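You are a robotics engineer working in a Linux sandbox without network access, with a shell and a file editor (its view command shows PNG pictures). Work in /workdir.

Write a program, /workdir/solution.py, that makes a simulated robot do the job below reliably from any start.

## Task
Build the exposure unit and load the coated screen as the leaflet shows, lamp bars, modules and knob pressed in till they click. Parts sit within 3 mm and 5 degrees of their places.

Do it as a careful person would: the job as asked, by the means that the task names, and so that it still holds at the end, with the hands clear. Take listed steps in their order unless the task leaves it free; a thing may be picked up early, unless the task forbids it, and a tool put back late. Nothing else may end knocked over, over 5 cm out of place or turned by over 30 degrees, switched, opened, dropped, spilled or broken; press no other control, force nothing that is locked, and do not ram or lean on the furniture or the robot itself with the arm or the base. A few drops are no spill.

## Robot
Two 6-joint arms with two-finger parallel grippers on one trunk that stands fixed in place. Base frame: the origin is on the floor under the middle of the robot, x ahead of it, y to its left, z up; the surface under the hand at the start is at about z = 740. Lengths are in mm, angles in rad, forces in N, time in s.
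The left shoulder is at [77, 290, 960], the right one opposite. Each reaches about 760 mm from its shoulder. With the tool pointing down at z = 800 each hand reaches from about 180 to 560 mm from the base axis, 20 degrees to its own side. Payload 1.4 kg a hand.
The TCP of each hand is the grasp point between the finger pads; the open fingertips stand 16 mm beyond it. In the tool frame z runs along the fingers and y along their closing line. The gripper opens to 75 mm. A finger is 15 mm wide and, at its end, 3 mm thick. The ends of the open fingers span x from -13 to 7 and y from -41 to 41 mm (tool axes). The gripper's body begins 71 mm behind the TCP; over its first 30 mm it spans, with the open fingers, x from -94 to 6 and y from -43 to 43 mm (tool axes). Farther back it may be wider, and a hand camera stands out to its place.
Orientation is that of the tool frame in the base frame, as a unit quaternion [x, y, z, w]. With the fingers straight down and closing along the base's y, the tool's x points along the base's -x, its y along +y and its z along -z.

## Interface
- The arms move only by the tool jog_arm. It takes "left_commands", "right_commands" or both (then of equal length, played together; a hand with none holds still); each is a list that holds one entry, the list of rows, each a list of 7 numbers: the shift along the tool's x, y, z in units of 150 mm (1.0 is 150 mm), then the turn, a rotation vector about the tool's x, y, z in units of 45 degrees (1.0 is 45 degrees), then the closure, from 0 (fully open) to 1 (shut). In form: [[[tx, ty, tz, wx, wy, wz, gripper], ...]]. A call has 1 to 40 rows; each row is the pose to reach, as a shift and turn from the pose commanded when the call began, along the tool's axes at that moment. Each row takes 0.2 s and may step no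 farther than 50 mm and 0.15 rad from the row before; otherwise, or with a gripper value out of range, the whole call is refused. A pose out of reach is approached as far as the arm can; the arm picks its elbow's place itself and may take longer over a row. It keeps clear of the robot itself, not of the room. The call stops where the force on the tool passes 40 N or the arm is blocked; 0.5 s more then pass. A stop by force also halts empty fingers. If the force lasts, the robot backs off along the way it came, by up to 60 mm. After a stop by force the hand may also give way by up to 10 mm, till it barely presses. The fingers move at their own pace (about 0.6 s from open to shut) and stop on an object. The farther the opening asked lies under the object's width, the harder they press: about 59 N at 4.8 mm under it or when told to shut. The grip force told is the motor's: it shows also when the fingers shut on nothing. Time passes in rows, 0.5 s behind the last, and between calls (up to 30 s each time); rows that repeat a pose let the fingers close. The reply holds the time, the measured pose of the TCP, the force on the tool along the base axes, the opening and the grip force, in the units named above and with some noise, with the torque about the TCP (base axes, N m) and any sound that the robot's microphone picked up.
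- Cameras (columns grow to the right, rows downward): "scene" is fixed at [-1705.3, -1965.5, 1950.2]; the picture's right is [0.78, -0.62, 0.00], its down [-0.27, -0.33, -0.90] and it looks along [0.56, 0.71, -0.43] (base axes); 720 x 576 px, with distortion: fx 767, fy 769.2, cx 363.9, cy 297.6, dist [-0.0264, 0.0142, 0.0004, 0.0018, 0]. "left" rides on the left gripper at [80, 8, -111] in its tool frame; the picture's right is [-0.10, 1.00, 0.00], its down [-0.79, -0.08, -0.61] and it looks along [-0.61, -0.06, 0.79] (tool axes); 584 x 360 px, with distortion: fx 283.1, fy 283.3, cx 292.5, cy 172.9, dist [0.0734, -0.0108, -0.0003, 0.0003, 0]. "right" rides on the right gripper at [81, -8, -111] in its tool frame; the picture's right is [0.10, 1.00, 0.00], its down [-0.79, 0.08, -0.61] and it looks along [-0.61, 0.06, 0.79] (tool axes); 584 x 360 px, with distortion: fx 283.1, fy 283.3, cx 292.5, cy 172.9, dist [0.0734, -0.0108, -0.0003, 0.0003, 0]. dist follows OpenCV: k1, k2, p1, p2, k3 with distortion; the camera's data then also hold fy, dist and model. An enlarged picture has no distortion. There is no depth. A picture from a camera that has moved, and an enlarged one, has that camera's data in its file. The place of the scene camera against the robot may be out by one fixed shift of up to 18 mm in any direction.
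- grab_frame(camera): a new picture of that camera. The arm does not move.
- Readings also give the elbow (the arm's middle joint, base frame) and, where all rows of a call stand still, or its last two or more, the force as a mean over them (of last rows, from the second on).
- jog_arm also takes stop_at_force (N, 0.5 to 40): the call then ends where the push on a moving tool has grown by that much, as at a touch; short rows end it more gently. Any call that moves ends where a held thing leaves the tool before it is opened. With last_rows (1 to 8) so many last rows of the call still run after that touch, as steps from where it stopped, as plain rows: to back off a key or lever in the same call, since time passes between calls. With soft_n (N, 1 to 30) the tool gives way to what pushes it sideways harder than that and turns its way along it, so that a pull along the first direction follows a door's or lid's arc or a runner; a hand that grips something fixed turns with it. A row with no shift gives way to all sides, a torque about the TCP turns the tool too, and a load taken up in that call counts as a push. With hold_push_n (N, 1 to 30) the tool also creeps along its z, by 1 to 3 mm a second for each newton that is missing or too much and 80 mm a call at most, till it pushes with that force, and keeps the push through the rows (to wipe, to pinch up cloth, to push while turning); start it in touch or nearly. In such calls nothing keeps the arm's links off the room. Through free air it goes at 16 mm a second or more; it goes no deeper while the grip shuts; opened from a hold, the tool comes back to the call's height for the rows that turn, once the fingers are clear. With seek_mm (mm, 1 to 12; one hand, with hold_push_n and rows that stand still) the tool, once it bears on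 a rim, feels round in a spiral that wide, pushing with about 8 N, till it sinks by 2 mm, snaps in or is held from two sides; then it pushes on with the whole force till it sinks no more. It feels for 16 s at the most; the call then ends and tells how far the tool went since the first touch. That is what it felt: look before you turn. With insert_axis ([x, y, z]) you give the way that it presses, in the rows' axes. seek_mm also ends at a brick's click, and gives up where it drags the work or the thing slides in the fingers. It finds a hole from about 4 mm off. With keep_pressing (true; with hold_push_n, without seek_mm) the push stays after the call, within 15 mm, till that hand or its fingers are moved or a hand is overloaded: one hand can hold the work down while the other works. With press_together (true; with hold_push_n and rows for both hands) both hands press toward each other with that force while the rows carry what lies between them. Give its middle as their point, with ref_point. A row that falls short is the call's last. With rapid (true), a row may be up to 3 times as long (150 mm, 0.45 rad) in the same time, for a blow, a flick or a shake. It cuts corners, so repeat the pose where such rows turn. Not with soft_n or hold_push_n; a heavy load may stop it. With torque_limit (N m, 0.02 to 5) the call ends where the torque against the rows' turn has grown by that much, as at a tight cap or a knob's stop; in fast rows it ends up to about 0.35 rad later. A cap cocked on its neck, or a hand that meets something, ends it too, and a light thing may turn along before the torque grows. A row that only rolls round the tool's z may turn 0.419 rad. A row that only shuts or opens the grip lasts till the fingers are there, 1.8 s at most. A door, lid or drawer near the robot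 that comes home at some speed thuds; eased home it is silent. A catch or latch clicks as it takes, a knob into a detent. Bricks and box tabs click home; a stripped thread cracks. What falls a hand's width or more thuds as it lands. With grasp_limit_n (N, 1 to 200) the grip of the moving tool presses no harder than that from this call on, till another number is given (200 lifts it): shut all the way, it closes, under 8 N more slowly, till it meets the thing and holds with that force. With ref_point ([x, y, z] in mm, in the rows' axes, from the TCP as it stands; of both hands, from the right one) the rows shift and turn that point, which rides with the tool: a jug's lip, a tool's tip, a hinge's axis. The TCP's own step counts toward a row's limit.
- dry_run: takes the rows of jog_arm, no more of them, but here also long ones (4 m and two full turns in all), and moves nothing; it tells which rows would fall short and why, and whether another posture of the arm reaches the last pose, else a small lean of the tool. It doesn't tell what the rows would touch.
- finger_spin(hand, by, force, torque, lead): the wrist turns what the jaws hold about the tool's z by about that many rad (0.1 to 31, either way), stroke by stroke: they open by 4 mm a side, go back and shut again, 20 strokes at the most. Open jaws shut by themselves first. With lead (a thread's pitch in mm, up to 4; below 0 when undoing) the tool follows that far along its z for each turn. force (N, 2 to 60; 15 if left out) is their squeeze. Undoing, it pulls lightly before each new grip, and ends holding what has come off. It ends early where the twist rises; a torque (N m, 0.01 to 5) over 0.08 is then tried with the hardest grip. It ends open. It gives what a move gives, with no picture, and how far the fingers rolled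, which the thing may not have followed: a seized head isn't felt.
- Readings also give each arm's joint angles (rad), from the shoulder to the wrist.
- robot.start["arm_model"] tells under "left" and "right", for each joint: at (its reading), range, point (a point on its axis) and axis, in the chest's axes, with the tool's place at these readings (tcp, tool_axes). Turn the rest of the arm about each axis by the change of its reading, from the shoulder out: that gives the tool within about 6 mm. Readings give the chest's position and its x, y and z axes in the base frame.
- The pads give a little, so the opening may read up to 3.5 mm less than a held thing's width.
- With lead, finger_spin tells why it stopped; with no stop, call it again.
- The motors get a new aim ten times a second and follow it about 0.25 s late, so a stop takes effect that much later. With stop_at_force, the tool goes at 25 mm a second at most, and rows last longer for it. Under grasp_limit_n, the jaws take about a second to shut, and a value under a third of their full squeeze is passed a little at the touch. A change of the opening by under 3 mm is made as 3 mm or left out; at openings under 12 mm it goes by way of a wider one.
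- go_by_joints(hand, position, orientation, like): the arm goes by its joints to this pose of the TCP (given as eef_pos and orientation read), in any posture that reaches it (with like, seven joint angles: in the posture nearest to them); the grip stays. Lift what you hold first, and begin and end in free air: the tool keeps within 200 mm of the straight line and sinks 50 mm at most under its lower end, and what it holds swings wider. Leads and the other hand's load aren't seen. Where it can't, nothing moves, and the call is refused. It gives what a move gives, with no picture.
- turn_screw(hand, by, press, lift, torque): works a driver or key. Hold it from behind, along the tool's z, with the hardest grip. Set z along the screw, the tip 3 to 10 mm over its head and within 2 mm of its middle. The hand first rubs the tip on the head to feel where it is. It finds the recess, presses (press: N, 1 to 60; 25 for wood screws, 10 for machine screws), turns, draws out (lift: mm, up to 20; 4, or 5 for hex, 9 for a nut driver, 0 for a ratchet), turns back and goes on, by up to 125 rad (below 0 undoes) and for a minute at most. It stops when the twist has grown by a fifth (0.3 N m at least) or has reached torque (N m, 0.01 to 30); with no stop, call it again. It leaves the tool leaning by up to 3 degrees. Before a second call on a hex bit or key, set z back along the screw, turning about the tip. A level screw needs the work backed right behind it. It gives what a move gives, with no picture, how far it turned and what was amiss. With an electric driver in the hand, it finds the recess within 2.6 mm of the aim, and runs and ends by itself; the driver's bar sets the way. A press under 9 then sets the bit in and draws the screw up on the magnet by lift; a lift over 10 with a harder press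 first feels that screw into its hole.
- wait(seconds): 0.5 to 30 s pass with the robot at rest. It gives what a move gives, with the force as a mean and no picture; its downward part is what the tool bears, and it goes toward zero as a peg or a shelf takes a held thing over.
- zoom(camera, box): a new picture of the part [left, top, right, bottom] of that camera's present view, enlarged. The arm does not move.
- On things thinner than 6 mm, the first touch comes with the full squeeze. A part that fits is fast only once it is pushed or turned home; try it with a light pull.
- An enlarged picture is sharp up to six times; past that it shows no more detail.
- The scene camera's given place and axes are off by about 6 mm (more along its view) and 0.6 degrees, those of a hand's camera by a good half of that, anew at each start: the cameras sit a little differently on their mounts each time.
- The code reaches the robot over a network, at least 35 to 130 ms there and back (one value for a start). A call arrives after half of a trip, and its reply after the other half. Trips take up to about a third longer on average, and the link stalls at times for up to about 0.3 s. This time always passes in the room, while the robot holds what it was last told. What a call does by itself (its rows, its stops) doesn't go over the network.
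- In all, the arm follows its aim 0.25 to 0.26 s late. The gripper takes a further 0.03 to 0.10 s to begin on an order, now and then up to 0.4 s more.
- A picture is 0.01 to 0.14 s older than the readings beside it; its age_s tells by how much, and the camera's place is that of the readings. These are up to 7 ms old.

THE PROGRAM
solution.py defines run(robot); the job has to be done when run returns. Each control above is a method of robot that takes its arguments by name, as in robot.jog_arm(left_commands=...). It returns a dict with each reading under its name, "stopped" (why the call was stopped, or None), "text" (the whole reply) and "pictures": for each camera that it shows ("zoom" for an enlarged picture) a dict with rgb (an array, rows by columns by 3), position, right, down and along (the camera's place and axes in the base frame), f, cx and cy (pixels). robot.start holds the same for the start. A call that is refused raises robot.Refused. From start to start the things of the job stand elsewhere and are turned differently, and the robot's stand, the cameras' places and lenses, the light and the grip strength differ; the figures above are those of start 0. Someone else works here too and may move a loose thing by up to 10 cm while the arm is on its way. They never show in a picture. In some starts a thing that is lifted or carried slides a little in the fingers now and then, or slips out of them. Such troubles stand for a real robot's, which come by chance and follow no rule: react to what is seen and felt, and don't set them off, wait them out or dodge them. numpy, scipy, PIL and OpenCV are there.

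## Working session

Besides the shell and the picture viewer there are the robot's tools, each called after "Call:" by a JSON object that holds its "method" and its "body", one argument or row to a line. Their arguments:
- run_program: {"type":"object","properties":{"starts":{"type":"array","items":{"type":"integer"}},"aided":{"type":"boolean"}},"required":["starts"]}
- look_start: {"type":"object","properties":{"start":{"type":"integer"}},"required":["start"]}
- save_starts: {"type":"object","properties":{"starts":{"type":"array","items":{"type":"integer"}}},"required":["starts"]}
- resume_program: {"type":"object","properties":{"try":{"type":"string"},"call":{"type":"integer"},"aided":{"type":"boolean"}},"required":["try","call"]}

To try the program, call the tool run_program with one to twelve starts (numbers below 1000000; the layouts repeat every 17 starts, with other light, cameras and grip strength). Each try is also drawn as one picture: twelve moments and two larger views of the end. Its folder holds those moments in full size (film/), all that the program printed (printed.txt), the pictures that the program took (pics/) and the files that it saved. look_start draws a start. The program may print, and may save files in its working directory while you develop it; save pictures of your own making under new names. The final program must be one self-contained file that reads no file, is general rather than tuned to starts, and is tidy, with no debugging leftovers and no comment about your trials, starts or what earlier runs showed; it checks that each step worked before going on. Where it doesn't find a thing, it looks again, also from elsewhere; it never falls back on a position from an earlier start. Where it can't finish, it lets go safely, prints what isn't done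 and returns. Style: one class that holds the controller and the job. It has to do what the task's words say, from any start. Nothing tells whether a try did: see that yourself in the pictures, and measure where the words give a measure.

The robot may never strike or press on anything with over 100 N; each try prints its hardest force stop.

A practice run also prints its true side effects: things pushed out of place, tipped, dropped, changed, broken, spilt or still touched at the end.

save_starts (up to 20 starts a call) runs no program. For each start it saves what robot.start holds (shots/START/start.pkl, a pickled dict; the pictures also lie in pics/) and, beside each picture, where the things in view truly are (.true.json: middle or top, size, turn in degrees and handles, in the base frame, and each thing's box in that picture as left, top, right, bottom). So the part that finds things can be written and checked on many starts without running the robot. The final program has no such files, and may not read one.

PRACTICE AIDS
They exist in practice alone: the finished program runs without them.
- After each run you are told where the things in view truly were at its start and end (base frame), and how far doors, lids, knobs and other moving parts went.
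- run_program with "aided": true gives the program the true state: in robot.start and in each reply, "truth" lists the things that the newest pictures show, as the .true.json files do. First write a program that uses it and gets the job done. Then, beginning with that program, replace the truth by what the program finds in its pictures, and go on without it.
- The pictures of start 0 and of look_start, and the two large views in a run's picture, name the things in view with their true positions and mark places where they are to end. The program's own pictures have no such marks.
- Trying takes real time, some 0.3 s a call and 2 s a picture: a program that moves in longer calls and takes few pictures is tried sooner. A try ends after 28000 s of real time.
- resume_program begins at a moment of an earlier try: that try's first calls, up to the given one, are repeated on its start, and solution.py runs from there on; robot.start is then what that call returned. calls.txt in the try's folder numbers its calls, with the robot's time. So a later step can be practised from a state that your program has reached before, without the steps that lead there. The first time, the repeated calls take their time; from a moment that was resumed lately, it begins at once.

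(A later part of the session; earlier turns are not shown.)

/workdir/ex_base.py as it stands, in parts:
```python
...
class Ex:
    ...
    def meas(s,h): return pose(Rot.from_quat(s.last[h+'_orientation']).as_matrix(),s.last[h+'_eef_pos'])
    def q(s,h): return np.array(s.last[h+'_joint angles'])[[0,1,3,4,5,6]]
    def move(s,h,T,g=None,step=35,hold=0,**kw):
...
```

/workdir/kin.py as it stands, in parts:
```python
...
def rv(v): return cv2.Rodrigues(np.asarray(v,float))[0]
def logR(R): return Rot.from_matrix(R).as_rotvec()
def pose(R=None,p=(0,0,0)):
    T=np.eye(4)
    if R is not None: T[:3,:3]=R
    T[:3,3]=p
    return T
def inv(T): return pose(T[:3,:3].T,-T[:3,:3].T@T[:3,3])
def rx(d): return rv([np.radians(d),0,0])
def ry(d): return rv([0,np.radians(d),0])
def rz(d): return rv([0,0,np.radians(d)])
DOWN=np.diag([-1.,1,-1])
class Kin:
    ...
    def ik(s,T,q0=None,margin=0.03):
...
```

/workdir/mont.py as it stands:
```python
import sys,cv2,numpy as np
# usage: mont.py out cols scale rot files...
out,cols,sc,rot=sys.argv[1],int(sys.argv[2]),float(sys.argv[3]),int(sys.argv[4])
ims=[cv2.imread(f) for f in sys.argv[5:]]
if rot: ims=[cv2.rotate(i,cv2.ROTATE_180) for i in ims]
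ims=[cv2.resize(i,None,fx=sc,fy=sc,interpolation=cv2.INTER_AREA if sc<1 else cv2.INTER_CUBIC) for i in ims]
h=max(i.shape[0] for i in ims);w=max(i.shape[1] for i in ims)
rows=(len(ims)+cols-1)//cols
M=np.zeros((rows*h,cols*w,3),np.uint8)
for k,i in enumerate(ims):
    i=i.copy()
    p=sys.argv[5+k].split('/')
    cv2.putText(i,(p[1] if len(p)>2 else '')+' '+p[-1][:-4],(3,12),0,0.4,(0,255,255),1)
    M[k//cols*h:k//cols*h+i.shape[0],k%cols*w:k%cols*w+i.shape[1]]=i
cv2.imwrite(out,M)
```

View /workdir/m.png

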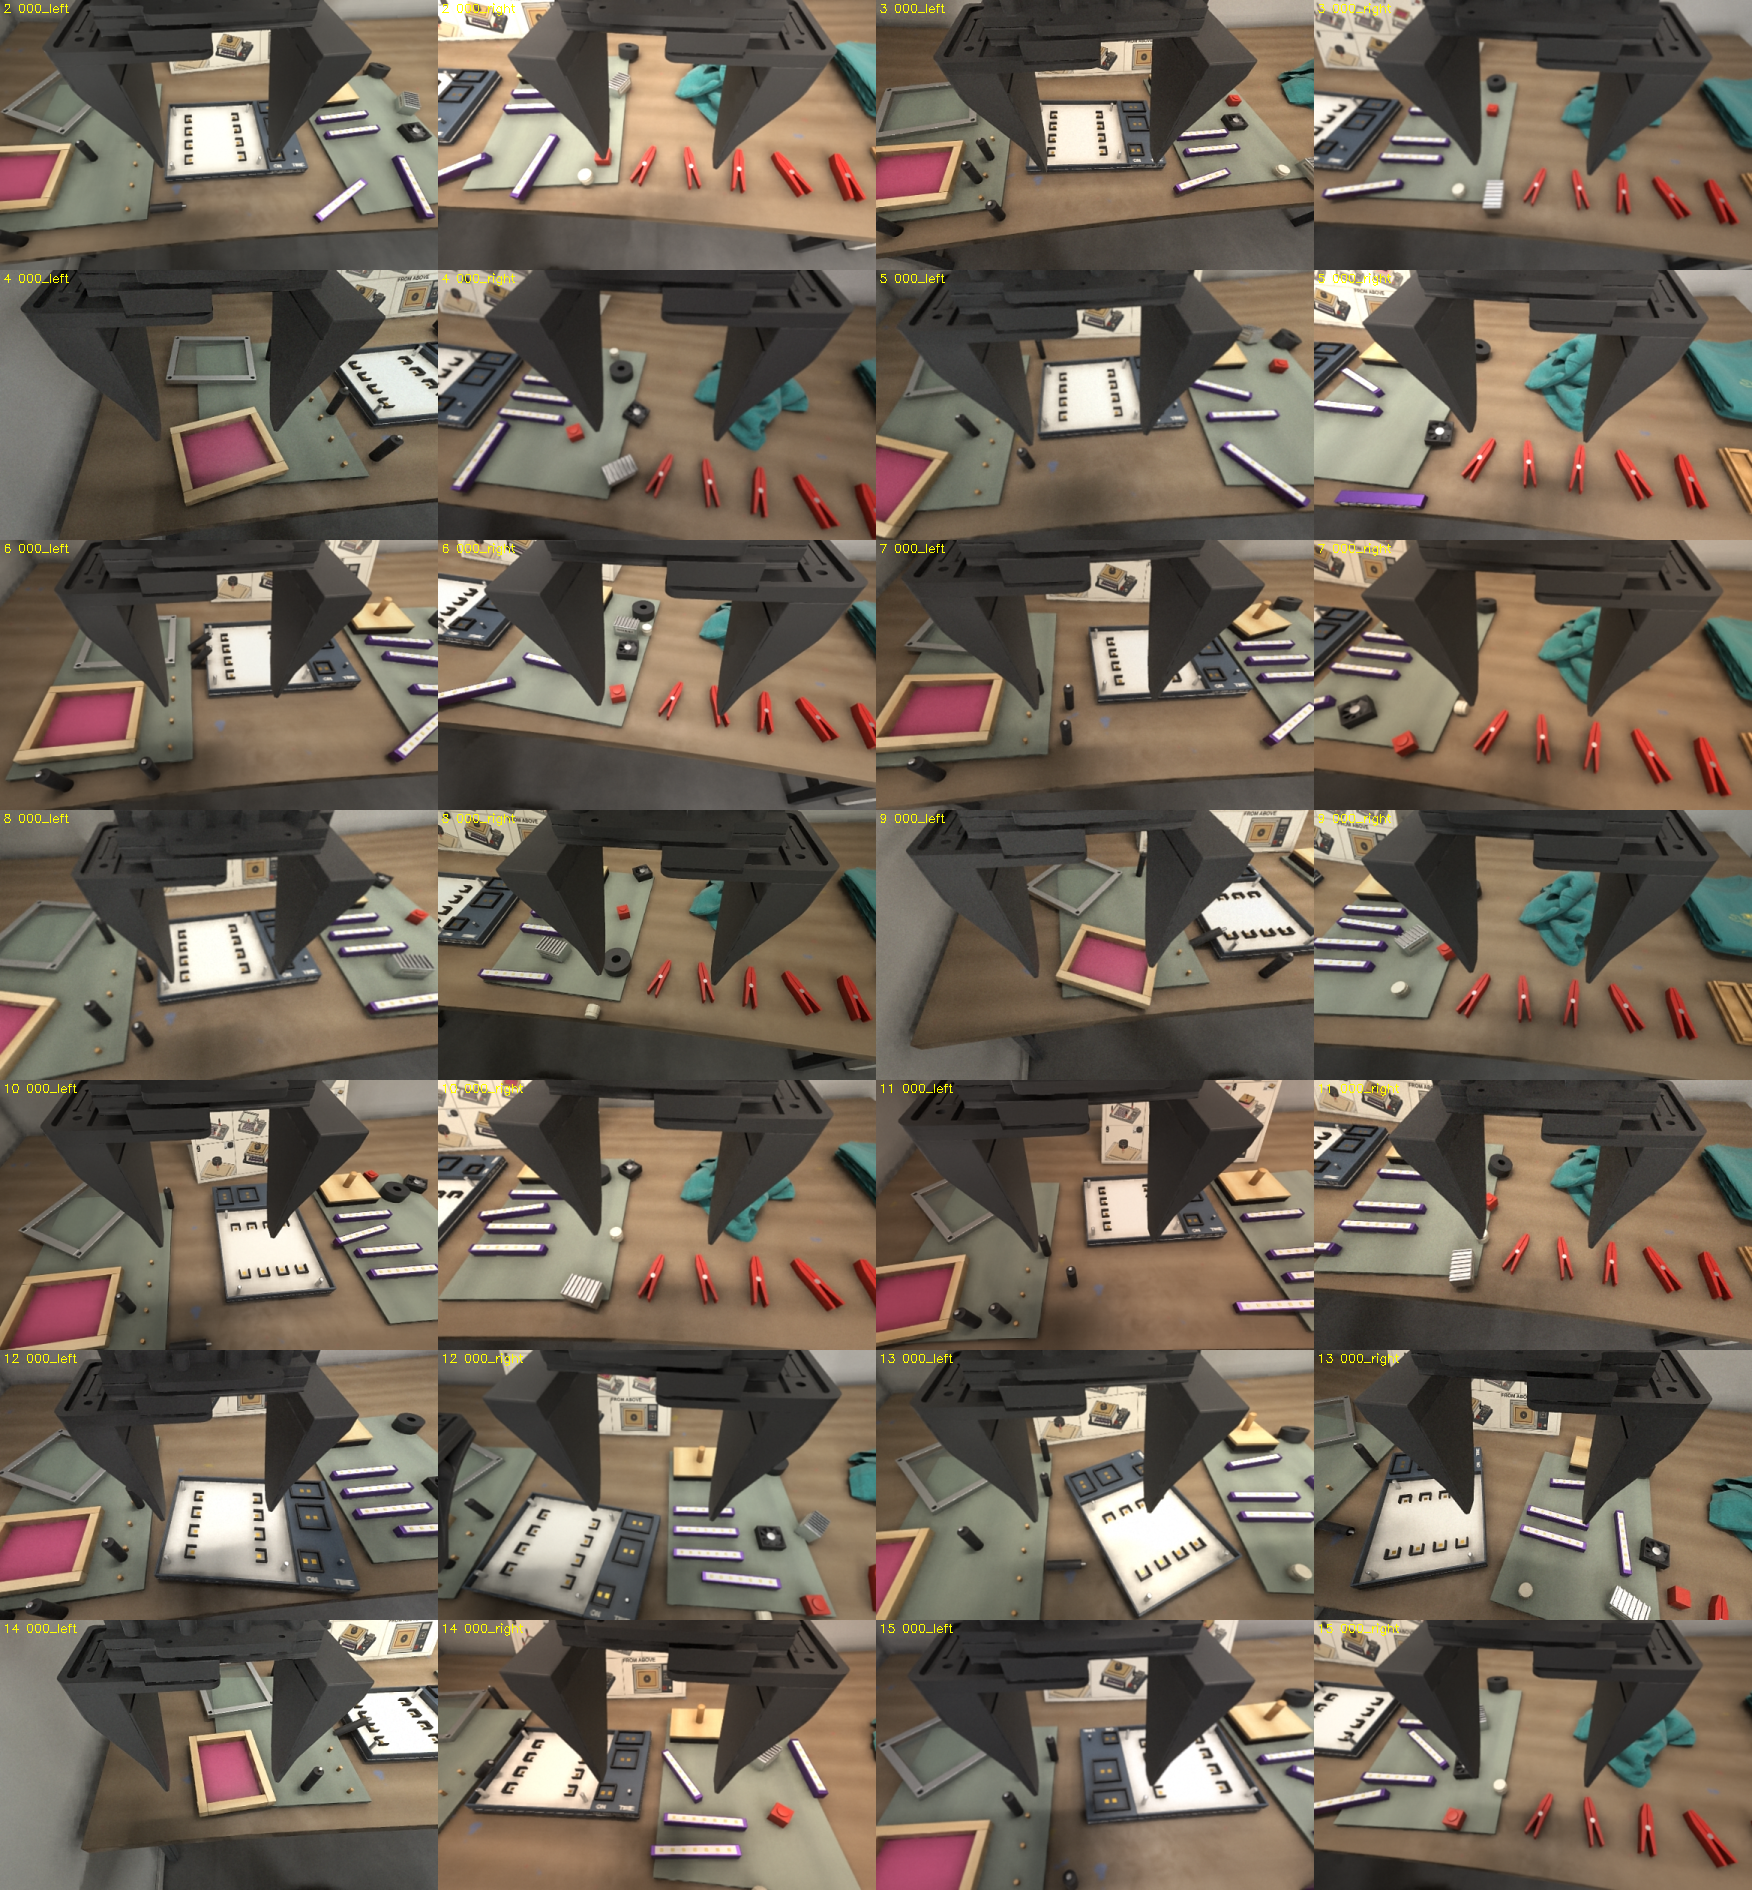

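```bash
cd /workdir; cat > ba.py <<'E'
from kin import *
import json
from scipy.optimize import least_squares
np.set_printoptions(precision=2,suppress=True,linewidth=150)
P='runs/005_start1/pics/'
def load(n):
    j=json.load(open(P+n+'.json')); return j,cv2.imread(P+n+'.png')
for n in ['003_zoom','004_zoom','005_zoom','026_zoom','027_zoom','028_zoom']:
    j,im=load(n); f=im.astype(float)
    m=((f[...,2]-f[...,0])/(f[...,2]+10)>0.55)&(f[...,1]>0.55*f[...,2])
    k,l,st,c=cv2.connectedComponentsWithStats(m.astype(np.uint8))
    print(n,im.shape,j['f'],j['cx'],j['cy'],[(round(im.shape[1]-1-c[i,0],1),round(im.shape[0]-1-c[i,1],1),int(st[i,4])) for i in range(1,k) if st[i,4]>25].__repr__().replace('np.float64',''))
E
python3 ba.py; P=runs/005_start1/pics; python3 mont.py m.png 2 1.6 1 $P/003_zoom.png $P/026_zoom.png $P/005_zoom.png $P/027_zoom.png
```

```text
003_zoom (359, 584, 3) 483.2 291.2 287.5 [((247.3), (312.8), 127), ((221.5), (251.9), 92), ((412.5), (225.0), 84), ((199.8), (200.5), 74), ((512.5), (178.4), 74), ((377.1), (177.4), 67), ((527.6), (170.0), 65), ((180.8), (156.4), 57), ((346.6), (136.5), 54), ((320.1), (100.7), 41), ((452.8), (86.4), 36), ((466.3), (80.8), 35), ((521.6), (39.4), 74), ((558.2), (2.7), 119)]
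004_zoom (359, 584, 3) 984.4 205.4 590.3 [((286.6), (261.8), 580), ((233.9), (137.5), 442), ((189.4), (32.7), 350)]
005_zoom (359, 584, 3) 1125.3 547.3 553.8 [((316.3), (164.1), 528), ((550.3), (54.9), 436), ((233.9), (53.2), 420), ((578.0), (35.0), 206)]
026_zoom (359, 584, 3) 551.1 291.1 329.0 [((186.2), (281.6), 177), ((165.6), (265.8), 163), ((579.8), (254.2), 143), ((89.0), (196.7), 69), ((314.4), (179.2), 91), ((294.4), (167.7), 88), ((140.7), (149.3), 50), ((367.7), (108.6), 57), ((185.3), (108.2), 31), ((349.0), (99.5), 54)]
027_zoom (359, 584, 3) 1167.3 100.3 698.5 [((258.5), (193.6), 870), ((214.9), (160.5), 810), ((52.5), (14.0), 459)]
028_zoom (359, 584, 3) 1139.0 349.4 418.0 [((279.3), (249.8), 475), ((238.2), (225.8), 465), ((389.6), (103.7), 328), ((12.4), (102.7), 253), ((351.3), (84.7), 306), ((92.6), (29.0), 195)]
```

View /workdir/m.png

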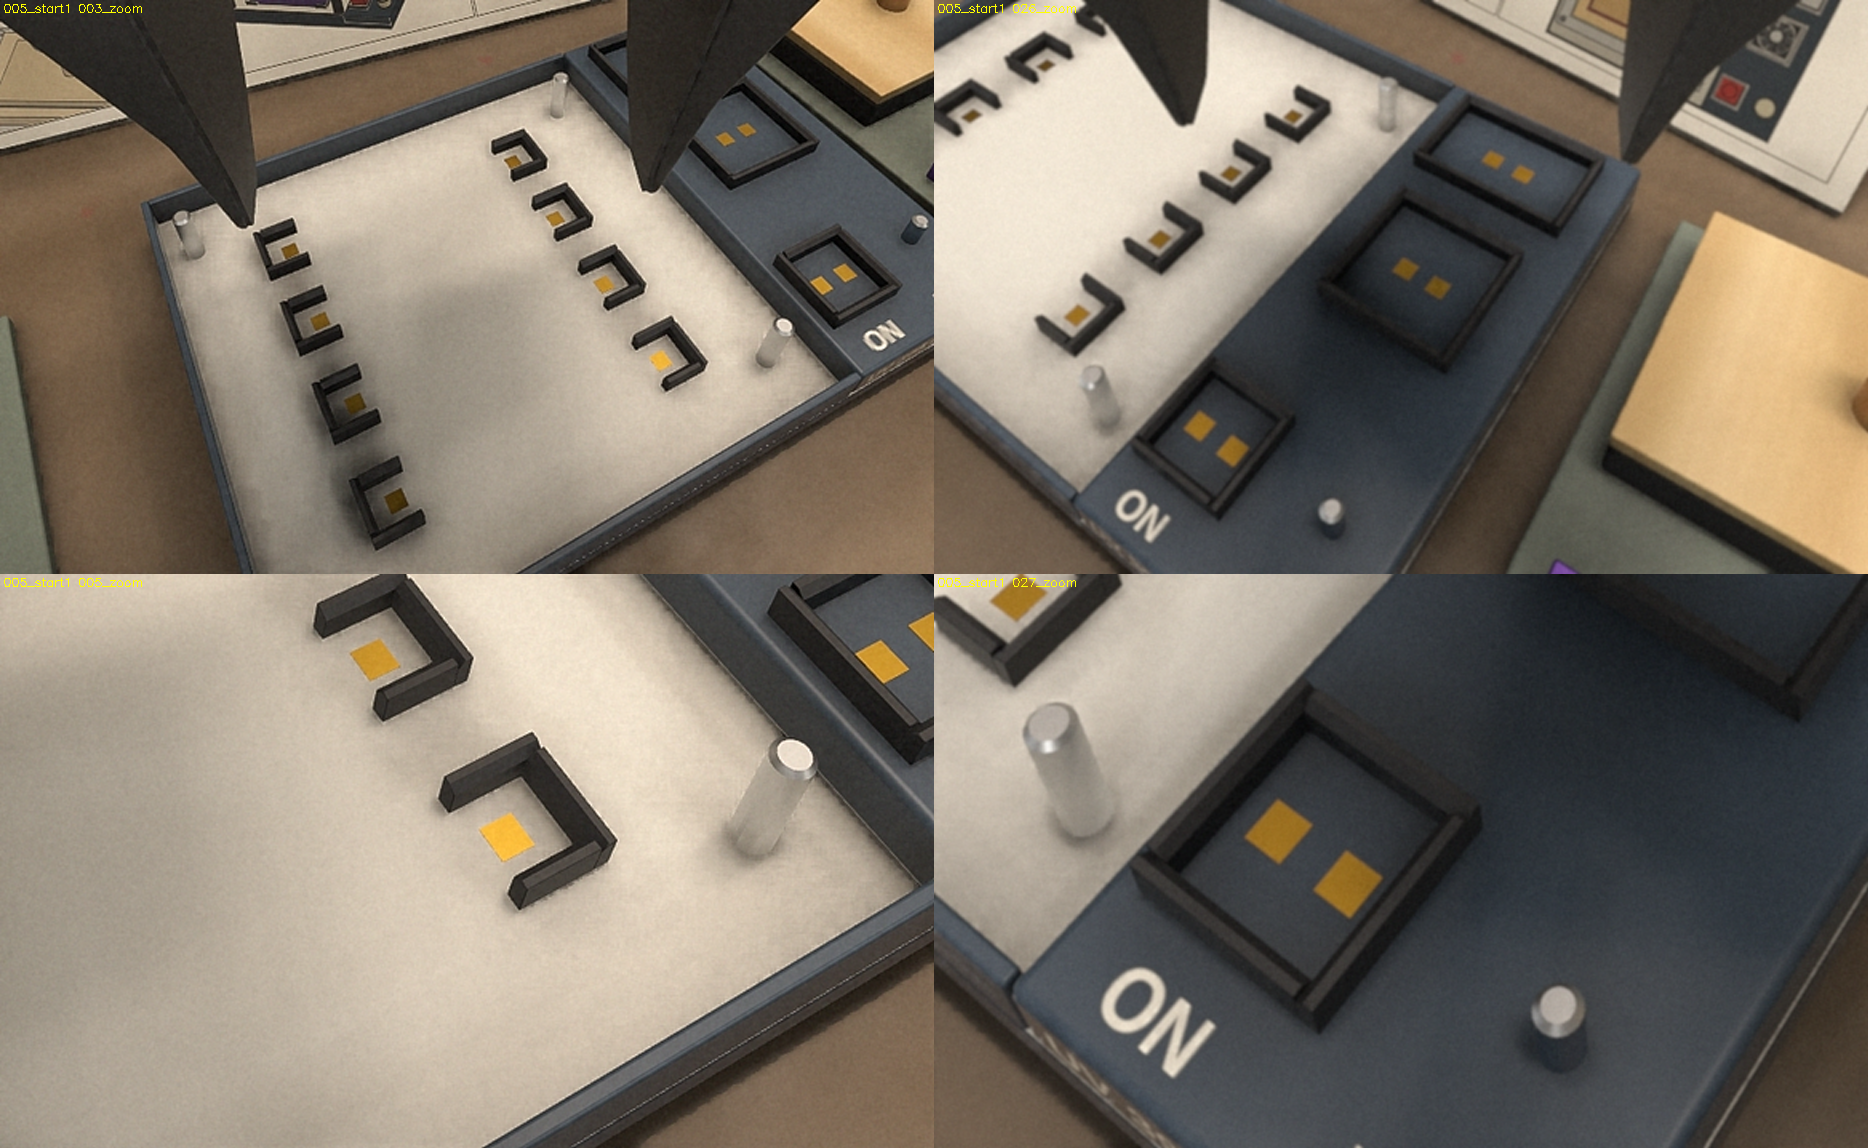

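```bash
cd /workdir; cat > ba.py <<'E'
from kin import *
import json
from scipy.optimize import least_squares
np.set_printoptions(precision=2,suppress=True,linewidth=150)
P='runs/005_start1/pics/'
J={n:json.load(open(P+n+'_zoom.json')) for n in ['003','004','005','026','027','028']}
def m(n,x,y):
    ox,oy={'003':(0,0),'026':(934,0),'005':(0,574),'027':(934,574)}[n]
    return n,((x-ox+.5)/1.6-.5,(y-oy+.5)/1.6-.5)
names='xa xb p zf zd xs ys xf yf xd yd dp pxa pxb py pz kx ky kz xdeck zr'.split()
x0=[-90,15,32,8,20,85,-55,105,20,105,70,5.5,-122,45,72,32,122,-55,38,68,20]
obs=[('003',(247.3,312.8),'xa,-1.5*p,zf'),('003',(221.5,251.9),'xa,-.5*p,zf'),('003',(199.8,200.5),'xa,.5*p,zf'),('003',(180.8,156.4),'xa,1.5*p,zf'),
('003',(412.5,225),'xb,-1.5*p,zf'),('003',(377.1,177.4),'xb,-.5*p,zf'),('003',(346.6,136.5),'xb,.5*p,zf'),('003',(320.1,100.7),'xb,1.5*p,zf'),
('003',(512.5,178.4),'xs-dp,ys,zd'),('003',(527.6,170),'xs+dp,ys,zd'),('003',(452.8,86.4),'xf-dp,yf,zd'),('003',(466.3,80.8),'xf+dp,yf,zd'),
('004',(286.6,261.8),'xa,-1.5*p,zf'),('004',(233.9,137.5),'xa,-.5*p,zf'),('004',(189.4,32.7),'xa,.5*p,zf'),
('005',(316.3,164.1),'xb,-1.5*p,zf'),('005',(233.9,53.2),'xb,-.5*p,zf'),('005',(550.3,54.9),'xs-dp,ys,zd'),
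('026',(186.2,281.6),'xs+dp,ys,zd'),('026',(165.6,265.8),'xs-dp,ys,zd'),('026',(89,196.7),'xb,-1.5*p,zf'),('026',(140.7,149.3),'xb,-.5*p,zf'),
('026',(314.4,179.2),'xf+dp,yf,zd'),('026',(294.4,167.7),'xf-dp,yf,zd'),('026',(367.7,108.6),'xd+dp,yd,zd'),('026',(349,99.5),'xd-dp,yd,zd'),
('027',(258.5,193.6),'xs+dp,ys,zd'),('027',(214.9,160.5),'xs-dp,ys,zd'),
('028',(279.3,249.8),'xf+dp,yf,zd'),('028',(238.2,225.8),'xf-dp,yf,zd'),('028',(389.6,103.7),'xd+dp,yd,zd'),('028',(351.3,84.7),'xd-dp,yd,zd'),
(*m('026',971,116),'xa,-1.5*p,zf'),(*m('026',1046,66),'xa,-.5*p,zf'),
(*m('003',181,215),'pxa,py,pz'),(*m('003',561,76),'pxb,py,pz'),(*m('005',795,756),'pxb,-py,pz'),(*m('027',1049,723),'pxb,-py,pz'),(*m('026',1388,82),'pxb,py,pz'),
(*m('003',920,221),'kx,ky,kz'),(*m('027',1557,1004),'kx,ky,kz'),
(*m('003',141,203),'-140,95,zr'),(*m('026',1641,165),'140,95,zd'),(*m('027',1012,990),'xdeck,-95,zd'),(*m('003',858,377),'xdeck,-95,zd'),(*m('026',1455,87),'xdeck,95,zd'),(*m('003',567,55),'xdeck,95,zd')]
C=pose(rz(-92),[533,40,740])
def cam(n):
    j=J[n]; return inv(C)@pose(np.array([j['right'],j['down'],j['along']]).T,j['position'])
def res(x):
    v=dict(zip(names,x)); r=[]
    for n,(u,w),e in obs:
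        d=x[len(names):][:6] if n<'010' else x[len(names):][6:]
        T=cam(n); T=pose(rv(d[3:])@T[:3,:3],T[:3,3]+d[:3])
        p=inv(T)@np.r_[eval(e,{},v),1]; j=J[n]
        r+=[j['cx']+j['f']*p[0]/p[2]-(583-u), j['cy']+j['f']*p[1]/p[2]-(358-w)]
    r.append(v['zd']-20)
    return np.array(r)
s=least_squares(res,np.r_[x0,np.zeros(12)],loss='soft_l1')
print({k:round(float(v),1) for k,v in zip(names,s.x)}); d=s.x[len(names):].reshape(2,6); print(d[:,:3],np.degrees(d[:,3:])); print(res(s.x)[:-1].reshape(-1,2).T)
E
python3 ba.py
```

```text
{'xa': -92.6, 'xb': 11.9, 'p': 36.0, 'zf': 9.1, 'zd': 20.0, 'xs': 84.7, 'ys': -60.6, 'xf': 102.3, 'yf': 14.4, 'xd': 101.0, 'yd': 69.0, 'dp': 6.3, 'pxa': -126.3, 'pxb': 47.1, 'py': 70.7, 'pz': 31.8, 'kx': 127.5, 'ky': -58.3, 'kz': 31.3, 'xdeck': 64.7, 'zr': 22.1}
[[-0.58 -0.81  4.2 ]
 [31.01 10.07  4.76]] [[-3.51  0.96  1.44]
 [-2.99  4.37  2.26]]
[[  1.73   1.28   1.01   0.37   1.39   0.99   0.62   0.33   1.19   0.69   1.39   0.98   0.46  -0.56  -1.37  -0.54  -1.32  -0.07   0.86  -0.3   -5.29
   -3.73   0.56   0.46   0.27   0.54   0.93  -1.47  -0.23  -0.19  -0.69   0.22  32.32  30.23  -0.36  -1.02  -1.34   0.31   0.42   0.99   0.2   -0.22
    0.14  -0.36  -3.09  -4.86   1.25]
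 [  0.18   0.07   0.06  -0.02   0.01   0.12   0.28   0.21   0.74   0.68   0.26   0.68   0.77   0.31   0.21  -1.07  -0.72  -0.3    0.3    0.43   1.95
    0.94   0.14   0.49   0.45   0.66  -0.85  -0.18  -0.87  -0.35  -0.37  -0.1  -39.24 -35.11  -2.12  -0.59  -0.42   0.68  -0.36   5.06  -0.33   0.11
    0.25   0.89  -0.84   1.72   0.76]]
```

```bash
cd /workdir; sed -i "s/(\*m('026',971,116),'xa,-1.5\*p,zf'),(\*m('026',1046,66),'xa,-.5\*p,zf')/(*m('026',971,116),'xa,-.5*p,zf'),(*m('026',1046,66),'xa,.5*p,zf')/" ba.py; python3 ba.py
cat > ex2.py <<'E'
def run(robot):
    e=Ex(robot); D=[]
    rng=np.random.default_rng(1)
    c=[t for t in robot.start['truth'] if 'case' in t['name']][0]; P=np.array(c['centre']); 
    def rec(h,r): D.append(dict(h=h,pic=list(r['pictures'].values())[0],q=e.q(h),T=e.meas(h),cmd=e.cmd[h].copy(),w=e.last[h+'_width'],F=e.last[h+'_ft_force']))
    for h,o in(('left','right'),('right','left')):
        e.move(o,pose(DOWN,[280,400 if o=='left' else -400,960]))
        n=0
        while n<22:
            b=e.K[h].pt[0]; Q=P+np.r_[rng.uniform(-40,40,2),0]
            az=np.degrees(np.arctan2(Q[1]-b[1],Q[0]-b[0]))
            cc,C=e.cam[h]; ray=C@np.array([0,-.25,1.]); ray/=np.linalg.norm(ray)
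            R=rz(az)@ry(-rng.uniform(-15,45))@rx(rng.uniform(-30,30))@rz(rng.uniform(-100,100))@DOWN
            T=pose(R,Q-R@(cc+rng.uniform(210,330)*ray))
            if T[2,3]<850 or (T@np.r_[cc,1])[2]<900 or T[0,3]>560 or e.K[h].ik(T,e.q(h),0.1)[1]>1: continue
            n+=1
            e.move(h,T)
            rec(h,robot.zoom(camera=h,box=[100,0,484,237]))
            if n%4==0: rec(h,robot.zoom(camera=h,box=[195,40,390,160]))
        for g in (0,.5,1):
            e.move(h,e.cmd[h],g=g)
            rec(h,robot.grab_frame(camera=h))
        r=robot.zoom(camera=h,box=[0,0,584,360]); rec(h,r); print(r['text'],[k for k in r])
    pickle.dump((robot.start,D),open('calib.pkl','wb'))
E
cat kin.py ex_base.py ex2.py > solution.py
```

```text
{'xa': -92.6, 'xb': 12.6, 'p': 36.2, 'zf': 6.2, 'zd': 20.0, 'xs': 83.1, 'ys': -62.4, 'xf': 101.1, 'yf': 11.9, 'xd': 101.0, 'yd': 68.2, 'dp': 6.1, 'pxa': -126.2, 'pxb': 47.0, 'py': 71.4, 'pz': 30.1, 'kx': 123.2, 'ky': -62.4, 'kz': 31.7, 'xdeck': 64.1, 'zr': 20.3}
[[ -0.29  -2.11   2.86]
 [  9.48 -10.16  -2.64]] [[-3.42  1.06  1.43]
 [ 0.73  1.35 -0.31]]
[[ 1.7   1.27  1.01  0.37  1.25  0.91  0.58  0.32  1.02  1.06  0.47  0.56  0.41 -0.57 -1.36 -0.85 -1.5  -0.47  0.26  0.22  0.22  0.18  0.46  0.5
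   0.45  0.41 -0.36 -0.41 -0.45 -0.13 -0.34 -0.06 -0.17  0.28 -0.25  0.3  -0.28 -0.14  0.39  0.4   0.12 -0.5   0.91  0.35 -2.03 -1.62  2.37]
 [ 0.12 -0.01 -0.05 -0.17  0.17  0.25  0.38  0.26  0.24 -0.09 -0.21  0.02  0.64  0.15 -0.01 -0.69 -0.41 -1.47  0.65  0.36  0.08  0.24  0.43  0.42
   0.57  0.53 -0.1  -0.32 -0.28 -0.5  -0.12 -0.37 -0.53 -0.33 -0.89  0.31 -0.13  0.08  0.35  0.78 -0.18  0.23 -0.44  0.24  1.53  2.31  2.43]]
```

Call:
{"method": "run_program", "body": {
  "starts": [12,4,10],
  "aided": true
}}

```text
start 12: the program ran to its end; ended at 121 s after 114 calls; force stops 0; side effects: none; picture: runs/006_start12/film.png
truly, at the start (base frame, mm): exposure unit case middle [356.0, -1.0, 759.0], turned -100.0 degrees; corner post middle [266.0, 345.0, 771.0], turned -157.0 degrees; corner post middle [421.0, 192.0, 780.0], turned 3.0 degrees; corner post middle [262.0, 278.0, 771.0], turned -123.0 degrees; corner post middle [326.0, 208.0, 780.0], turned -120.0 degrees; framed glass pane middle [548.0, 351.0, 755.0], turned 62.0 degrees; coated screen middle [355.0, 330.0, 758.0], turned -90.0 degrees; pressure pad middle [570.0, -240.0, 780.0], turned -90.0 degrees; ring weight middle [571.0, -409.0, 760.0], turned -159.0 degrees; lamp bar middle [314.0, -287.0, 757.0], turned -92.0 degrees; lamp bar middle [441.0, -240.0, 757.0], turned -90.0 degrees; lamp bar middle [397.0, -240.0, 757.0], turned -90.0 degrees; lamp bar middle [353.0, -240.0, 757.0], turned -90.0 degrees; lamp driver middle [417.0, -434.0, 761.0], turned -44.0 degrees; cooling fan middle [390.0, -354.0, 758.0], turned 90.0 degrees; switch module middle [286.0, -388.0, 760.0], turned 5.0 degrees
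truly, at the end (base frame, mm): exposure unit case middle [356.0, -1.0, 759.0], turned -100.0 degrees; corner post middle [266.0, 345.0, 771.0], turned -157.0 degrees; corner post middle [421.0, 192.0, 780.0], turned 3.0 degrees; corner post middle [326.0, 208.0, 780.0], turned -120.0 degrees; framed glass pane middle [548.0, 351.0, 755.0], turned 62.0 degrees; coated screen middle [355.0, 330.0, 758.0], turned -90.0 degrees; pressure pad middle [570.0, -240.0, 780.0], turned -90.0 degrees; ring weight middle [571.0, -409.0, 760.0], turned -159.0 degrees; lamp bar middle [314.0, -287.0, 757.0], turned -92.0 degrees; lamp bar middle [441.0, -240.0, 757.0], turned -90.0 degrees; lamp bar middle [397.0, -240.0, 757.0], turned -90.0 degrees; lamp bar middle [353.0, -240.0, 757.0], turned -90.0 degrees; lamp driver middle [417.0, -434.0, 761.0], turned -44.0 degrees; cooling fan middle [390.0, -354.0, 758.0], turned 90.0 degrees; switch module middle [286.0, -388.0, 760.0], turned 5.0 degrees; timer knob middle [263.0, -314.0, 751.0], turned -89.0 degrees
1.03 times; it has an f, cx and cy of its own ['stopped', 'text', '1.03 times; it has an f, cx and cy of its own', 'truth', 'pictures']
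1.03 times; it has an f, cx and cy of its own ['stopped', 'text', '1.03 times; it has an f, cx and cy of its own', 'truth', 'pictures']

start 4: the program ran to its end; ended at 119 s after 114 calls; force stops 0; side effects: none; picture: runs/006_start4/film.png
truly, at the start (base frame, mm): exposure unit case middle [450.0, 50.0, 759.0], turned -90.0 degrees; corner post middle [486.0, 290.0, 780.0], turned -39.0 degrees; corner post middle [302.0, 214.0, 771.0], turned 21.0 degrees; corner post middle [558.0, 318.0, 780.0], turned 60.0 degrees; corner post middle [393.0, 247.0, 780.0], turned -155.0 degrees; framed glass pane middle [570.0, 450.0, 755.0], turned 83.0 degrees; coated screen middle [333.0, 453.0, 758.0], turned 101.0 degrees; pressure pad middle [577.0, -174.0, 780.0], turned 83.0 degrees; ring weight middle [533.0, -330.0, 760.0], turned 11.0 degrees; lamp bar middle [479.0, -192.0, 757.0], turned -90.0 degrees; lamp bar middle [435.0, -192.0, 757.0], turned -90.0 degrees; lamp bar middle [391.0, -193.0, 757.0], turned -90.0 degrees; lamp bar middle [310.0, -154.0, 757.0], turned -180.0 degrees; lamp driver middle [311.0, -382.0, 762.0], turned -49.0 degrees; cooling fan middle [430.0, -385.0, 755.0], turned 68.0 degrees; switch module middle [368.0, -286.0, 760.0], turned 35.0 degrees
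truly, at the end (base frame, mm): exposure unit case middle [450.0, 50.0, 759.0], turned -90.0 degrees; corner post middle [486.0, 290.0, 780.0], turned -39.0 degrees; corner post middle [302.0, 214.0, 771.0], turned 21.0 degrees; corner post middle [558.0, 318.0, 780.0], turned 60.0 degrees; corner post middle [393.0, 247.0, 780.0], turned -155.0 degrees; framed glass pane middle [570.0, 450.0, 755.0], turned 83.0 degrees; coated screen middle [333.0, 453.0, 758.0], turned 101.0 degrees; pressure pad middle [577.0, -174.0, 780.0], turned 83.0 degrees; ring weight middle [533.0, -330.0, 760.0], turned 11.0 degrees; lamp bar middle [479.0, -192.0, 757.0], turned -90.0 degrees; lamp bar middle [435.0, -192.0, 757.0], turned -90.0 degrees; lamp bar middle [391.0, -193.0, 757.0], turned -90.0 degrees; lamp driver middle [311.0, -382.0, 762.0], turned -49.0 degrees; cooling fan middle [430.0, -385.0, 755.0], turned 68.0 degrees; switch module middle [368.0, -286.0, 760.0], turned 35.0 degrees; timer knob middle [591.0, -298.0, 758.0], turned -173.0 degrees
1.03 times; it has an f, cx and cy of its own ['stopped', 'text', '1.03 times; it has an f, cx and cy of its own', 'truth', 'pictures']
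1.03 times; it has an f, cx and cy of its own ['stopped', 'text', '1.03 times; it has an f, cx and cy of its own', 'truth', 'pictures']

start 10: the program ran to its end; ended at 124 s after 114 calls; force stops 0; side effects: none; picture: runs/006_start10/film.png
truly, at the start (base frame, mm): exposure unit case middle [477.0, 25.0, 759.0], turned 0.0 degrees; corner post middle [573.0, 222.0, 780.0], turned 34.0 degrees; corner post middle [345.0, 280.0, 780.0], turned -109.0 degrees; corner post middle [279.0, 182.0, 748.0], turned -1.0 degrees; framed glass pane middle [567.0, 406.0, 755.0], turned 149.0 degrees; coated screen middle [355.0, 380.0, 758.0], turned -90.0 degrees; pressure pad middle [576.0, -204.0, 780.0], turned -90.0 degrees; ring weight middle [554.0, -314.0, 760.0], turned 1.0 degrees; lamp bar middle [491.0, -205.0, 757.0], turned -90.0 degrees; lamp bar middle [443.0, -176.0, 757.0], turned -77.0 degrees; lamp bar middle [403.0, -205.0, 757.0], turned -90.0 degrees; lamp bar middle [359.0, -205.0, 757.0], turned -90.0 degrees; lamp driver middle [289.0, -352.0, 764.0], turned -104.0 degrees; cooling fan middle [577.0, -382.0, 758.0], turned 52.0 degrees; switch module middle [616.0, -291.0, 760.0], turned -74.0 degrees; timer knob middle [392.0, -381.0, 758.0], turned 133.0 degrees
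truly, at the end (base frame, mm): exposure unit case middle [477.0, 25.0, 759.0], turned 0.0 degrees; corner post middle [573.0, 222.0, 780.0], turned 34.0 degrees; corner post middle [345.0, 280.0, 780.0], turned -109.0 degrees; corner post middle [279.0, 182.0, 748.0], turned -1.0 degrees; corner post middle [264.0, 408.0, 771.0], turned 73.0 degrees; framed glass pane middle [567.0, 406.0, 755.0], turned 149.0 degrees; coated screen middle [355.0, 380.0, 758.0], turned -90.0 degrees; pressure pad middle [576.0, -204.0, 780.0], turned -90.0 degrees; ring weight middle [554.0, -314.0, 760.0], turned 1.0 degrees; lamp bar middle [491.0, -205.0, 757.0], turned -90.0 degrees; lamp bar middle [443.0, -176.0, 757.0], turned -77.0 degrees; lamp bar middle [403.0, -205.0, 757.0], turned -90.0 degrees; lamp bar middle [359.0, -205.0, 757.0], turned -90.0 degrees; lamp driver middle [289.0, -352.0, 764.0], turned -104.0 degrees; cooling fan middle [577.0, -382.0, 758.0], turned 52.0 degrees; switch module middle [616.0, -291.0, 760.0], turned -74.0 degrees
1.03 times; it has an f, cx and cy of its own ['stopped', 'text', '1.03 times; it has an f, cx and cy of its own', 'truth', 'pictures']
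1.03 times; it has an f, cx and cy of its own ['stopped', 'text', '1.03 times; it has an f, cx and cy of its own', 'truth', 'pictures']
```

```bash
cd /workdir; ls runs runs/*/*.pkl; df -h . | tail -1
```

```text
runs/006_start10/calib.pkl
runs/006_start12/calib.pkl
runs/006_start4/calib.pkl

runs:
002_start1
003_start1
004_start1
005_start1
006_start10
006_start12
006_start4
/dev/vda        252G  1.6G   80G   2% /
```

```bash
cd /workdir; mkdir -p tmp; python3 -c "
import pickle,cv2
st,D=pickle.load(open('runs/006_start10/calib.pkl','rb'))
for i in (27,28,29,30,58,59,60):
    d=D[i]; print(i,d['h'],d['w'],d['pic']['f'],d['pic']['cx'],d['pic']['cy'],d['pic']['rgb'].shape); cv2.imwrite(f'tmp/{i}.png',d['pic']['rgb'][...,::-1])
"; python3 mont.py m.png 2 1.6 0 tmp/27.png tmp/29.png tmp/58.png tmp/59.png
```

```text
27 left 74.9 283.1 292.5 172.9 (360, 584, 3)
28 left 37.9 283.1 292.5 172.9 (360, 584, 3)
29 left 0.0 283.1 292.5 172.9 (360, 584, 3)
30 left 0.0 290.3 292.5 172.8 (359, 584, 3)
58 right 74.9 283.1 292.5 172.9 (360, 584, 3)
59 right 37.9 283.1 292.5 172.9 (360, 584, 3)
60 right 0.0 283.1 292.5 172.9 (360, 584, 3)
```

View /workdir/m.png

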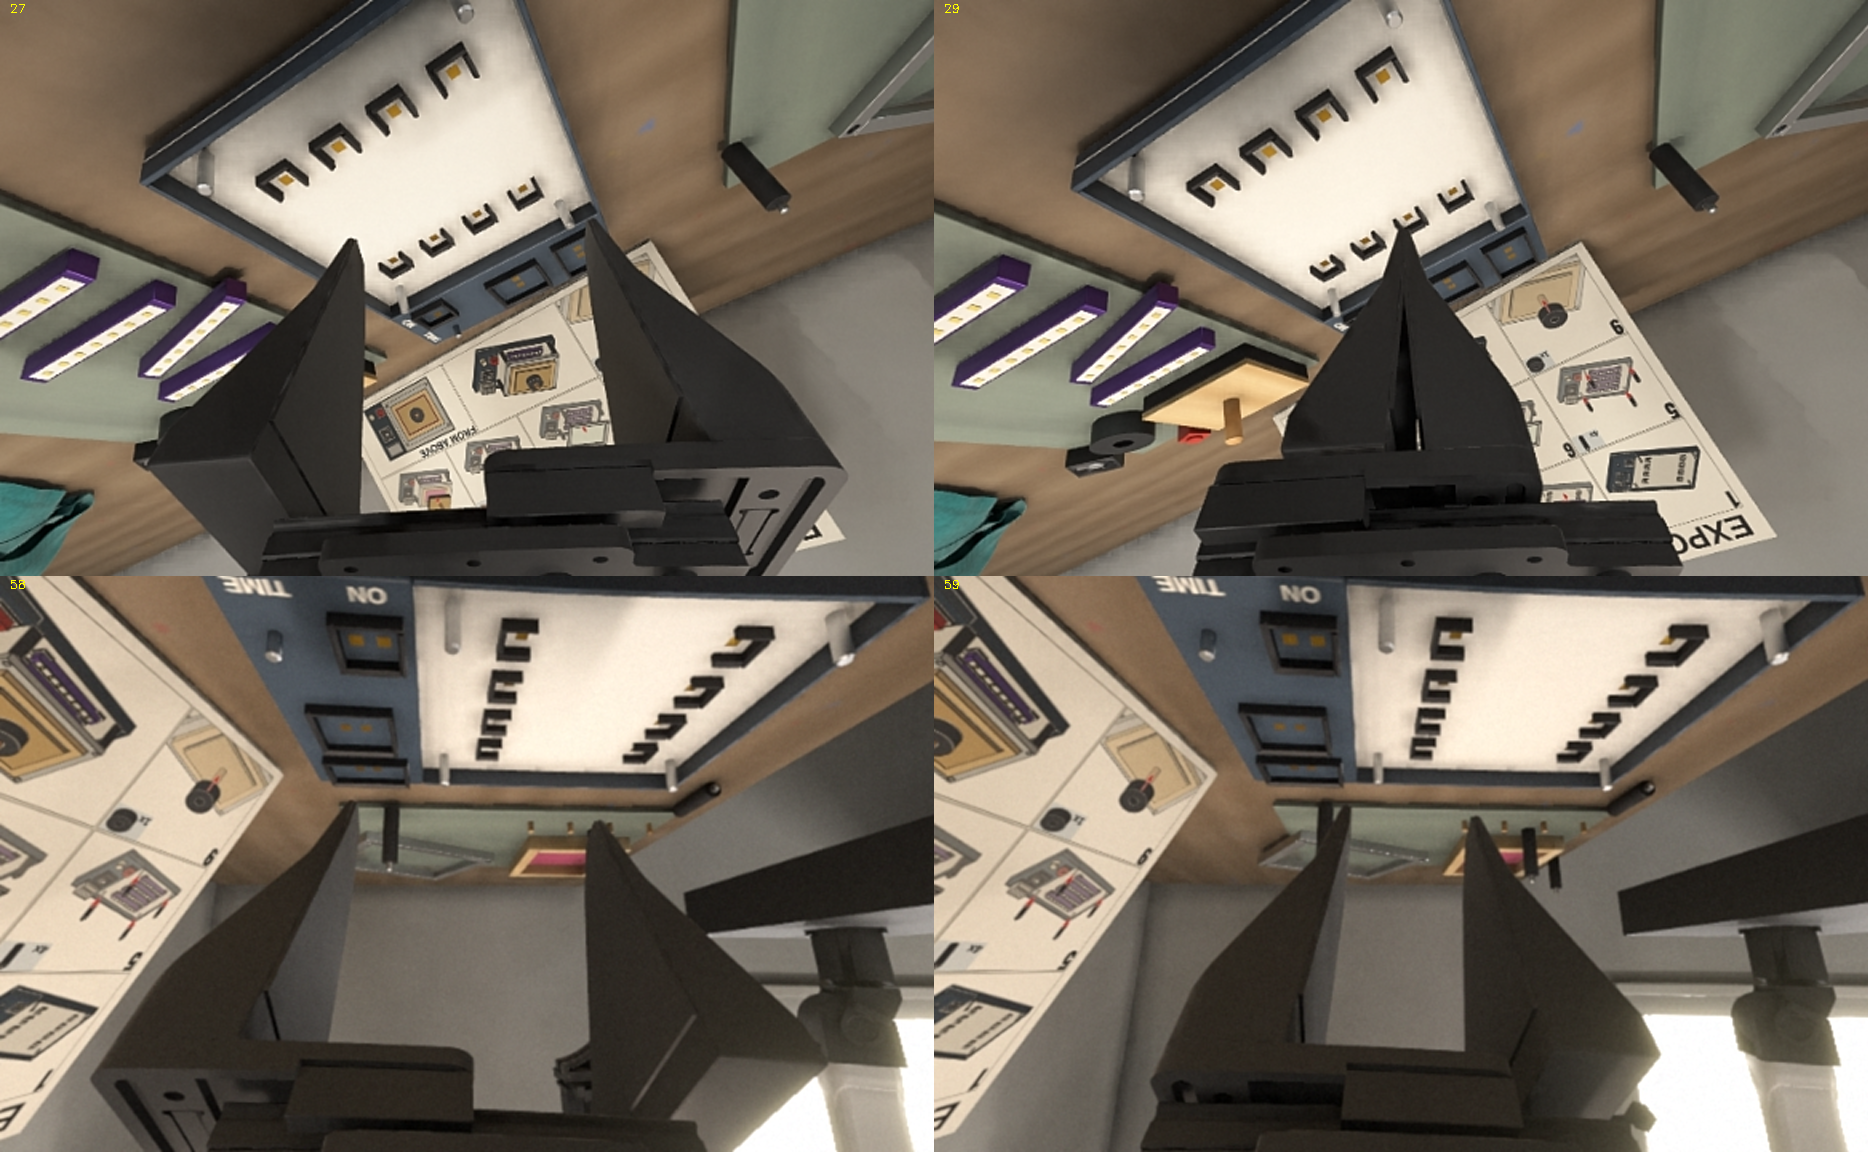

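```bash
cd /workdir; cat > t.py <<'E'
from kin import *
import pickle
np.set_printoptions(precision=1,suppress=True,linewidth=150)
st,D=pickle.load(open('runs/006_start10/calib.pkl','rb'))
def ray(i,u,v):
    d=D[i];p=d['pic']; C=inv(d['T'])@pose(np.array([p['right'],p['down'],p['along']]).T,p['position'])
    u=(u%934+.5)/1.6-.5; v=(v%576+.5)/1.6-.5
    x=cv2.undistortPoints(np.array([[[u,v]]]),np.array([[p['f'],0,p['cx']],[0,p['fy'],p['cy']],[0,0,1]]),p['dist'])[0,0]
    return C[:3,3],C[:3,:3]@np.r_[x,1]
def on(i,y,pts):
    print(i,y,*[ (lambda o,d:(o+d*(y-o[1])/d[1])[[0,2]])(*ray(i,*p)) for p in pts])
on(27,-37.5,[(351,239),(357,241),(363,275),(360,510),(335,295),(275,422),(255,457)])
on(27,37.5,[(593,220),(586,223),(588,275),(613,443),(681,398),(720,440)])
on(58,-37.5,[(351,802),(357,805),(355,850),(332,1040),(265,992)])
on(58,37.5,[(598,821),(592,824),(585,860),(593,1110),(695,1015),(720,1058)])
def tri(a,pa,b,pb,sg):
    A=np.zeros((3,3));B=np.zeros(3)
    for i,p in((a,pa),(b,pb)):
        o,d=ray(i,*p); o=o-[0,sg*D[i]['w']/2,0]; d/=np.linalg.norm(d); M=np.eye(3)-np.outer(d,d); A+=M;B+=M@o
    return np.linalg.solve(A,B)
print(tri(27,(150,465),29,(1282,455),-1),tri(27,(190,405),29,(1298,392),-1),tri(27,(790,388),29,(1527,395),1),tri(27,(847,470),29,(1543,490),1),tri(27,(351,239),29,(1402,229),-1))
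print(tri(58,(828,1058),59,(1660,1053),1),tri(58,(90,1080),59,(1150,1085),-1),tri(58,(170,968),59,(1205,972),-1))
for h in('left','right'):
  for s in range(0,17,3):
    d=pickle.load(open(f'shots/{s}/start.pkl','rb')); p=d['pictures'][h]
    C=inv(pose(Rot.from_quat(d[h+'_orientation']).as_matrix(),d[h+'_eef_pos']))@pose(np.array([p['right'],p['down'],p['along']]).T,p['position'])
    print(h,s,C[:3,3],np.degrees(logR(C[:3,:3])),p['f'],p['cx'],p['cy'])
E
python3 t.py
```

```text
27 -37.5 [ 5.3 11.8] [ 1.4 16.6] [-9.9 12.7] [-52.6 -45. ] [  2.9 -13.1] [  7.4 -56.9] [  9.2 -65.2]
27 37.5 [8.1 6.5] [ 2.1 14.7] [-12.9   7. ] [-42.5 -34.6] [ 12.1 -60.5] [ 17.9 -72.1]
58 -37.5 [ 0.5 14.1] [-5.8 22.3] [-19.7  14.9] [-61.  -31.7] [  5.5 -60.6]
58 37.5 [10.5 -0.8] [6.9 2.9] [-4.2 -0.7] [-43.2 -56.8] [ 15.  -66.4] [ 16.2 -74.4]
[  4.3 -22.7 -62.6] [  4.  -22.5 -48.5] [  1.   25.8 -50.9] [  2.9  23.7 -70.1] [ 5.9  0.3 10.9]
[  5.5  27.6 -66.9] [  1.4 -21.7 -74.8] [  2.2 -20.5 -53.8]
left 0 [  80.5    8.4 -110.9] [-28.4 -31.3  91.8] 283.1 292.5 172.9
left 3 [  80.3    8.1 -110.7] [-28.5 -31.3  91.6] 283.1 292.5 172.9
left 6 [  80.     7.4 -110.7] [-28.5 -31.3  91.7] 283.1 292.5 172.9
left 9 [  80.9    7.6 -110.7] [-28.5 -31.4  91.8] 283.1 292.5 172.9
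left 12 [  76.8    7.4 -105.9] [-28.4 -31.2  91.7] 283.1 292.5 172.9
left 15 [  80.9    7.3 -110.8] [-28.5 -31.3  91.8] 283.1 292.5 172.9
right 0 [  81.5   -7.9 -111.4] [-30.6 -27.6  81.1] 283.1 292.5 172.9
right 3 [  80.7   -6.8 -111.9] [-30.6 -27.7  81. ] 283.1 292.5 172.9
right 6 [  79.1   -8.1 -111.6] [-30.6 -27.7  81. ] 283.1 292.5 172.9
right 9 [  81.1   -9.  -111.5] [-30.5 -27.7  81.1] 283.1 292.5 172.9
right 12 [  80.9   -8.5 -111.5] [-30.6 -27.5  81.1] 283.1 292.5 172.9
right 15 [  80.4   -8.8 -111.7] [-30.5 -27.6  81.2] 283.1 292.5 172.9
```

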